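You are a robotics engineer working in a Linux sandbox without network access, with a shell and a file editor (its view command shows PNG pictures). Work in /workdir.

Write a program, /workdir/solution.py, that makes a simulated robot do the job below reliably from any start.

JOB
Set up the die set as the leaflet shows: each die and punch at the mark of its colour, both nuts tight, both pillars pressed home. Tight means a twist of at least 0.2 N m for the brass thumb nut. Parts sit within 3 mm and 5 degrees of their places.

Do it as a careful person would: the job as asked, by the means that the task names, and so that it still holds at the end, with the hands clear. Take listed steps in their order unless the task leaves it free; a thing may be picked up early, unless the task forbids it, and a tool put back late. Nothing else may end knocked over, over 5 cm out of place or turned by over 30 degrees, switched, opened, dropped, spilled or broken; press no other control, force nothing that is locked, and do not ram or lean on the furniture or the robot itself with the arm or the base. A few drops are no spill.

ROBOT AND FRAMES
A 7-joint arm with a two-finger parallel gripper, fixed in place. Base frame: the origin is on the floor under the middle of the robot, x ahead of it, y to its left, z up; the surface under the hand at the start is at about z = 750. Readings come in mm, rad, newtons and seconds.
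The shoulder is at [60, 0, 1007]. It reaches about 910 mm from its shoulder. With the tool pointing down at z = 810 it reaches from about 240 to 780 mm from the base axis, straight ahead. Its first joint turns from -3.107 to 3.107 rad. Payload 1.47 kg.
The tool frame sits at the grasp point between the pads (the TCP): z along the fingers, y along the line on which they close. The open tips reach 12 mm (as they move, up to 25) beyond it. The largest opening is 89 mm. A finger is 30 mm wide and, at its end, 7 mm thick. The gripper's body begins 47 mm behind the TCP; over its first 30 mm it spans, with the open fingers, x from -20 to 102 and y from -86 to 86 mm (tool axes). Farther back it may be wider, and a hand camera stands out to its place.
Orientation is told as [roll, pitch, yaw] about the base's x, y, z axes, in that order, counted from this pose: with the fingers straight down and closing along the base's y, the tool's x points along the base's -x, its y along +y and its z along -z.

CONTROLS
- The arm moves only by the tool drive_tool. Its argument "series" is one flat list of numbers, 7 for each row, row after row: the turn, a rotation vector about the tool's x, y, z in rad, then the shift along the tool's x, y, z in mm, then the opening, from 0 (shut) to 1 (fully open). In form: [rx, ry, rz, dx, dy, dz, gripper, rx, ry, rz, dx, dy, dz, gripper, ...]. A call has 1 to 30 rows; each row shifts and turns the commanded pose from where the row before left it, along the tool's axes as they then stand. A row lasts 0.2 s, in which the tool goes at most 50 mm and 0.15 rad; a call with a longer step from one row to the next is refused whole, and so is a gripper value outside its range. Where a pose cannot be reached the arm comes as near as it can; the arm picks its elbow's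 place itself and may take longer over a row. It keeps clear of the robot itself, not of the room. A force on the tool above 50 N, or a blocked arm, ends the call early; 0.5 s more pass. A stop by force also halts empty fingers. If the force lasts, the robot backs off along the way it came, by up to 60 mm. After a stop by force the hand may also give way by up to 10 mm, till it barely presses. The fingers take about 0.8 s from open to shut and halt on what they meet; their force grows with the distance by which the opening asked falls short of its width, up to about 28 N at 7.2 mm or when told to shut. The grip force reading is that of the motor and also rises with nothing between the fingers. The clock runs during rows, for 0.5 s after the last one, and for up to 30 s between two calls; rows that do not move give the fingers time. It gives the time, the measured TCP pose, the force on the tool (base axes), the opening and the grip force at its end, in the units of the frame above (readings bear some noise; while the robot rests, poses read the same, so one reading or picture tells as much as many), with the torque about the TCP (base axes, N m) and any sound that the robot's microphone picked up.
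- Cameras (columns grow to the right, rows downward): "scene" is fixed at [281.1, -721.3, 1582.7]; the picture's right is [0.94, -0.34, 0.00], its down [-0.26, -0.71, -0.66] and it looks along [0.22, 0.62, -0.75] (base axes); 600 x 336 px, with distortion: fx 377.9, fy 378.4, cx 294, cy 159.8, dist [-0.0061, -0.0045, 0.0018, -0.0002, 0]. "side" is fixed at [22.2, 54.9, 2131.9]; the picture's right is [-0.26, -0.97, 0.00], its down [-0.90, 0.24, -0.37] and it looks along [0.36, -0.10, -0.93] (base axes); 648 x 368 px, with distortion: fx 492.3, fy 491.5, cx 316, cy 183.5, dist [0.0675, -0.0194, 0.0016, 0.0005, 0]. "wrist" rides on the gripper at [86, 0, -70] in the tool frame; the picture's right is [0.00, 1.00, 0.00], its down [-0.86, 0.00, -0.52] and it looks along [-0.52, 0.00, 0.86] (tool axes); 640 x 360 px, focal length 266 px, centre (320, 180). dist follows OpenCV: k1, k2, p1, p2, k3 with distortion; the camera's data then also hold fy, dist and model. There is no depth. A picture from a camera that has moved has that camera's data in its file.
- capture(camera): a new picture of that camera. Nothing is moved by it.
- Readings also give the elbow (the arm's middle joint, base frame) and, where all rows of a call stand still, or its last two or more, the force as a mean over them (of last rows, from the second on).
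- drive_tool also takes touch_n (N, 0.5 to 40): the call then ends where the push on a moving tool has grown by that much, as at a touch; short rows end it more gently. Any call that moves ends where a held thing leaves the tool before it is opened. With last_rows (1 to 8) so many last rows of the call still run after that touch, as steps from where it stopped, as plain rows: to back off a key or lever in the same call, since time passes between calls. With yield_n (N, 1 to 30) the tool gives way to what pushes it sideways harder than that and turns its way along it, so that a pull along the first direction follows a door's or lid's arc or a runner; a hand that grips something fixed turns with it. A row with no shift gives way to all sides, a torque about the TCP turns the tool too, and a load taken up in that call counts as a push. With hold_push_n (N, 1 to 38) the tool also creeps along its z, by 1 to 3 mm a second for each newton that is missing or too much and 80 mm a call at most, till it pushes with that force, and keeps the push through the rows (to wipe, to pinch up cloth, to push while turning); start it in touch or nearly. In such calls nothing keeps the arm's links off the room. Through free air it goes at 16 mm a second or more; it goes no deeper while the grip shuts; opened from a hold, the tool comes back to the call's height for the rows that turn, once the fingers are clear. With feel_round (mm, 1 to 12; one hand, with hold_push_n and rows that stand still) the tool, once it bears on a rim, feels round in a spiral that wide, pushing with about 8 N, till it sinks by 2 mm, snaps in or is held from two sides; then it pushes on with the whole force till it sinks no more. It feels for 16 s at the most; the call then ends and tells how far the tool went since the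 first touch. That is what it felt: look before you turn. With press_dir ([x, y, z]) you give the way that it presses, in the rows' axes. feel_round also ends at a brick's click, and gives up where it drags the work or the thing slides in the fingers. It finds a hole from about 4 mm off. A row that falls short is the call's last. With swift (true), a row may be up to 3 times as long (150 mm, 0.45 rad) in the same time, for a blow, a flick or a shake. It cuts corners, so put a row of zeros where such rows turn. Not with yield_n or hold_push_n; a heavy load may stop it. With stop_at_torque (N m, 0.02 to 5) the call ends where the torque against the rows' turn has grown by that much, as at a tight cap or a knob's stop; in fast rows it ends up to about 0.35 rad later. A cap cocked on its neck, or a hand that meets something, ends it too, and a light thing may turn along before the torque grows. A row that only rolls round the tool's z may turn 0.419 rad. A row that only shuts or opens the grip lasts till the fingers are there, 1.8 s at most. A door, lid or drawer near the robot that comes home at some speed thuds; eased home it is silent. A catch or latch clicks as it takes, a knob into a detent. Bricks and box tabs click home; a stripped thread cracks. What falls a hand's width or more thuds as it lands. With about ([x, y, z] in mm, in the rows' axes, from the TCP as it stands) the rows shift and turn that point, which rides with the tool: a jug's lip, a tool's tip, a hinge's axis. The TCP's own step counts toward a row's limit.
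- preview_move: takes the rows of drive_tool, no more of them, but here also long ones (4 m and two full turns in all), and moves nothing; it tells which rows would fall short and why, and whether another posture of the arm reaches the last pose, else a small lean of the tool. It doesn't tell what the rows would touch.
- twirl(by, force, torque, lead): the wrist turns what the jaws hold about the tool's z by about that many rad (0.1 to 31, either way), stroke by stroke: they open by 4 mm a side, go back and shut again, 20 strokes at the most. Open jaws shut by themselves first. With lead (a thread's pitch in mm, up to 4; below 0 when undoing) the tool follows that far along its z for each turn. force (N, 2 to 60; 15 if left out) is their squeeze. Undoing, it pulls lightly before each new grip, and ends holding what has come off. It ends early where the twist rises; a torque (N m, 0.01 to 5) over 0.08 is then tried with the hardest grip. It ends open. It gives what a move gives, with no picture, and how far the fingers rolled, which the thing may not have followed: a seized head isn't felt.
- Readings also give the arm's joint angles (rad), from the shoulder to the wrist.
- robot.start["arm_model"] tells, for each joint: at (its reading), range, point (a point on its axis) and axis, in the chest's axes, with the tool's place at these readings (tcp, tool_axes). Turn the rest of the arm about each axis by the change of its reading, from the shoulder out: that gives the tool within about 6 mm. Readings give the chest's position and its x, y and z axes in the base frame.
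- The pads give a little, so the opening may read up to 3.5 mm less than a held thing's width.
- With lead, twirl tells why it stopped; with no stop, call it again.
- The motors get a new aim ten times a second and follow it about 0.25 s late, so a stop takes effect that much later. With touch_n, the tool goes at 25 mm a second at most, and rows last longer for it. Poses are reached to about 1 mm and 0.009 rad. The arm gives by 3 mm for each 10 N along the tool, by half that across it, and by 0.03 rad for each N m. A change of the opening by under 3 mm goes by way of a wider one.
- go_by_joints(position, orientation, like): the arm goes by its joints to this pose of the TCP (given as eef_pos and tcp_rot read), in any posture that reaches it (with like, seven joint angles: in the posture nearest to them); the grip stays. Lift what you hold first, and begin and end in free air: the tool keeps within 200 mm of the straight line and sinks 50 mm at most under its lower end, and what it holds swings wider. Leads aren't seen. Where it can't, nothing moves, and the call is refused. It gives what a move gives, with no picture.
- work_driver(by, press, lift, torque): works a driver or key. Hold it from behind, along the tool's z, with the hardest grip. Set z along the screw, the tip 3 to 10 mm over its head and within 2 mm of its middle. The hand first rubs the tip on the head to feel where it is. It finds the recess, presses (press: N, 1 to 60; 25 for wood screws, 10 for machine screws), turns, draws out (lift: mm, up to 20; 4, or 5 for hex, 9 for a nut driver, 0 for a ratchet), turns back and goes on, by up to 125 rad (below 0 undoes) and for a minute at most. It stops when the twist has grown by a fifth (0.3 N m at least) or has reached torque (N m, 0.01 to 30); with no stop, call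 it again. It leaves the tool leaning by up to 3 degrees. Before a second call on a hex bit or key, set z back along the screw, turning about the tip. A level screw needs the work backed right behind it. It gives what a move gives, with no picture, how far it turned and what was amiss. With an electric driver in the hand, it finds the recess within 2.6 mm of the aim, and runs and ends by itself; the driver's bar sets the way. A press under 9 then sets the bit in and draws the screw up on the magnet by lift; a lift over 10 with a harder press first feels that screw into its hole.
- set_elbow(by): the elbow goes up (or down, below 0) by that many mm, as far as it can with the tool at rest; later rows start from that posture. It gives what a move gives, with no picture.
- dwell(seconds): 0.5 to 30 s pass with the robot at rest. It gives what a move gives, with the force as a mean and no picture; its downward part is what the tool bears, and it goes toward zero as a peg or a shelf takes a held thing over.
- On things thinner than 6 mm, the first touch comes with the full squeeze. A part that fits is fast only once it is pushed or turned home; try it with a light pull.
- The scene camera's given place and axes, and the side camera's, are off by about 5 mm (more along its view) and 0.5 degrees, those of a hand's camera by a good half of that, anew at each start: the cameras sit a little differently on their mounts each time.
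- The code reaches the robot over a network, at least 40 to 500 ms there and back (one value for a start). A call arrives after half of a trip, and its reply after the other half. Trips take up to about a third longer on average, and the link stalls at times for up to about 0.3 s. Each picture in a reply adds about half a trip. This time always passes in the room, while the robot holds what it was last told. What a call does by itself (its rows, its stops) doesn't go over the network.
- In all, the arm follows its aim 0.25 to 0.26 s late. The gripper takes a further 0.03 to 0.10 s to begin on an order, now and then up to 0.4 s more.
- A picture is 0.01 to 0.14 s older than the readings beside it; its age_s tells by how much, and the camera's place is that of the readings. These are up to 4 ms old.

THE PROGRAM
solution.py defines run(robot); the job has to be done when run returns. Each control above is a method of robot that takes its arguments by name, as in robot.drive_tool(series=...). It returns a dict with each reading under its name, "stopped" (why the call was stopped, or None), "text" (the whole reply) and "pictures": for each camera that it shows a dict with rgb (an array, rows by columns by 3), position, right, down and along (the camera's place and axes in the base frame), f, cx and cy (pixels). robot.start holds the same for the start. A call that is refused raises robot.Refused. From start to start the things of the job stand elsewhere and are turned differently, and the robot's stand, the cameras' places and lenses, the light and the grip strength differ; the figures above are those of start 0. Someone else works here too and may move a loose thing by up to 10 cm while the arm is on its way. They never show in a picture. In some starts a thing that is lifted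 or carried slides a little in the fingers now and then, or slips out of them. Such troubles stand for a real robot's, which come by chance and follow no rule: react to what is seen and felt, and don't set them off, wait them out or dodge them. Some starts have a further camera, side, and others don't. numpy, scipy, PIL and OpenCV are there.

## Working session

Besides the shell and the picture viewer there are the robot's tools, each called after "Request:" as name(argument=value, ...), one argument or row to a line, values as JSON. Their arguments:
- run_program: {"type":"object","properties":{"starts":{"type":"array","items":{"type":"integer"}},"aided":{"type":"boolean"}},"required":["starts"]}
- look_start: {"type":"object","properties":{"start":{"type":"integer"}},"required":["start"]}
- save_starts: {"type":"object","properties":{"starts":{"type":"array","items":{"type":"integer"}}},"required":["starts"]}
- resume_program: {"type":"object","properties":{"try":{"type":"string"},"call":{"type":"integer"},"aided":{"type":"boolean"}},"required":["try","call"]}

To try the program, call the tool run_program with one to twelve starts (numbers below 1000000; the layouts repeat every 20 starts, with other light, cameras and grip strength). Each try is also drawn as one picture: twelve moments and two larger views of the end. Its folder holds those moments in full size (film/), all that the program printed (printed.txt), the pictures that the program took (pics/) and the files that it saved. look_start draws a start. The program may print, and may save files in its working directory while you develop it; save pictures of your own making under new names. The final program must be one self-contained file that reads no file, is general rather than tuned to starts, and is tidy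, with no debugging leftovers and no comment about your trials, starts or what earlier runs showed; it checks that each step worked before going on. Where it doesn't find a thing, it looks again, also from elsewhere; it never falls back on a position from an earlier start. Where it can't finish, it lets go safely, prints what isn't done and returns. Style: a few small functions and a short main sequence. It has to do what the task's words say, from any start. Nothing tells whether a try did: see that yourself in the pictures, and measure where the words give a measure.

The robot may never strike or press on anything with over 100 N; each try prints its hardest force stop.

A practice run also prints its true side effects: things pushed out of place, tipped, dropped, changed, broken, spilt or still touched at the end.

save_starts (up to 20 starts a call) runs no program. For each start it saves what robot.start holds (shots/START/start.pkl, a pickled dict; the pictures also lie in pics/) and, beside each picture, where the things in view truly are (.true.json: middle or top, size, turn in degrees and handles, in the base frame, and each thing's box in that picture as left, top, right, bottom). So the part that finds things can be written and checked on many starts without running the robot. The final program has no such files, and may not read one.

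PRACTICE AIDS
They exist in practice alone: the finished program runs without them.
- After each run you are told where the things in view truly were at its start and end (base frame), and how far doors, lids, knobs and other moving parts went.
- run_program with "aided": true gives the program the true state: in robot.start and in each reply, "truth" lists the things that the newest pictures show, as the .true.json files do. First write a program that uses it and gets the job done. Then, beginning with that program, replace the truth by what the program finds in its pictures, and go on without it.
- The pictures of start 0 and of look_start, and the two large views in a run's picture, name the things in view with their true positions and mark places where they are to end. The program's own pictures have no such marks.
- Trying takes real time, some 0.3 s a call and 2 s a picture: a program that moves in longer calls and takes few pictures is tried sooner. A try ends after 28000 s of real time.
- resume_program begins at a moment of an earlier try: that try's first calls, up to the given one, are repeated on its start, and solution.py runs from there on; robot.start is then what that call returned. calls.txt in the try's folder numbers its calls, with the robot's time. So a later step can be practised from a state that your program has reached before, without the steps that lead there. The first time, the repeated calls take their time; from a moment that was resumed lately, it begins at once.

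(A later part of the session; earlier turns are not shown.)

View /workdir/tmp/m35.png

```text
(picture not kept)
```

```bash
cd /workdir && cmp solution.py runs/035_start180/solution.py && echo same; sed -n 1,30p solution.py; grep -n '#' solution.py | grep -v '# -----' | sed 's/.*# /# /' | cut -c1-130 | head -70; grep -n -i -w 'trial\|trials\|start [0-9]*\|earlier\|debug\|pickle\|np.load\|np.save' solution.py | head
```

```text
same
"""Sets up the die set: dies, spacers, guide plate, nuts, pillars, sleeves, punches, striker.

Lengths are in mm. Poses are 4 x 4 matrices in the kit's frame, whose origin lies on the
table under the middle of the die base, with y along the row of pockets and z up.
"""
from contextlib import suppress
from dataclasses import dataclass
from functools import lru_cache
from itertools import product

import cv2
import numpy as np
from numpy.linalg import inv, norm
from scipy import ndimage
from scipy.optimize import linear_sum_assignment
from scipy.spatial.transform import Rotation

X, Y, Z = np.eye(3)


class Trouble(Exception):
    """A step did not work out; it may be tried again."""


# ---------------------------------------------------------------- geometry

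def unit(v):
    return v / np.maximum(norm(v, axis=-1, keepdims=True), 1e-9)


# how far above its seat a nut takes to the thread
# in the stand, in the base
# What is built onto the kit's board, as boxes: x from, x to, y from, y to, top.
# The ways in which a fit may move, one to a row: so far along, and about, x, y and z.
# shares of a shape's edges that a fit must explain
# whether a mishap may have moved things
# on its head, a die shows little but its bore
# N m; less is asked once a weak grip has done its utmost
# how far a pillar stands proud before it is pressed
# till it has worked
# the arm gives outward
# how a part is made fast, and from how near its place
```

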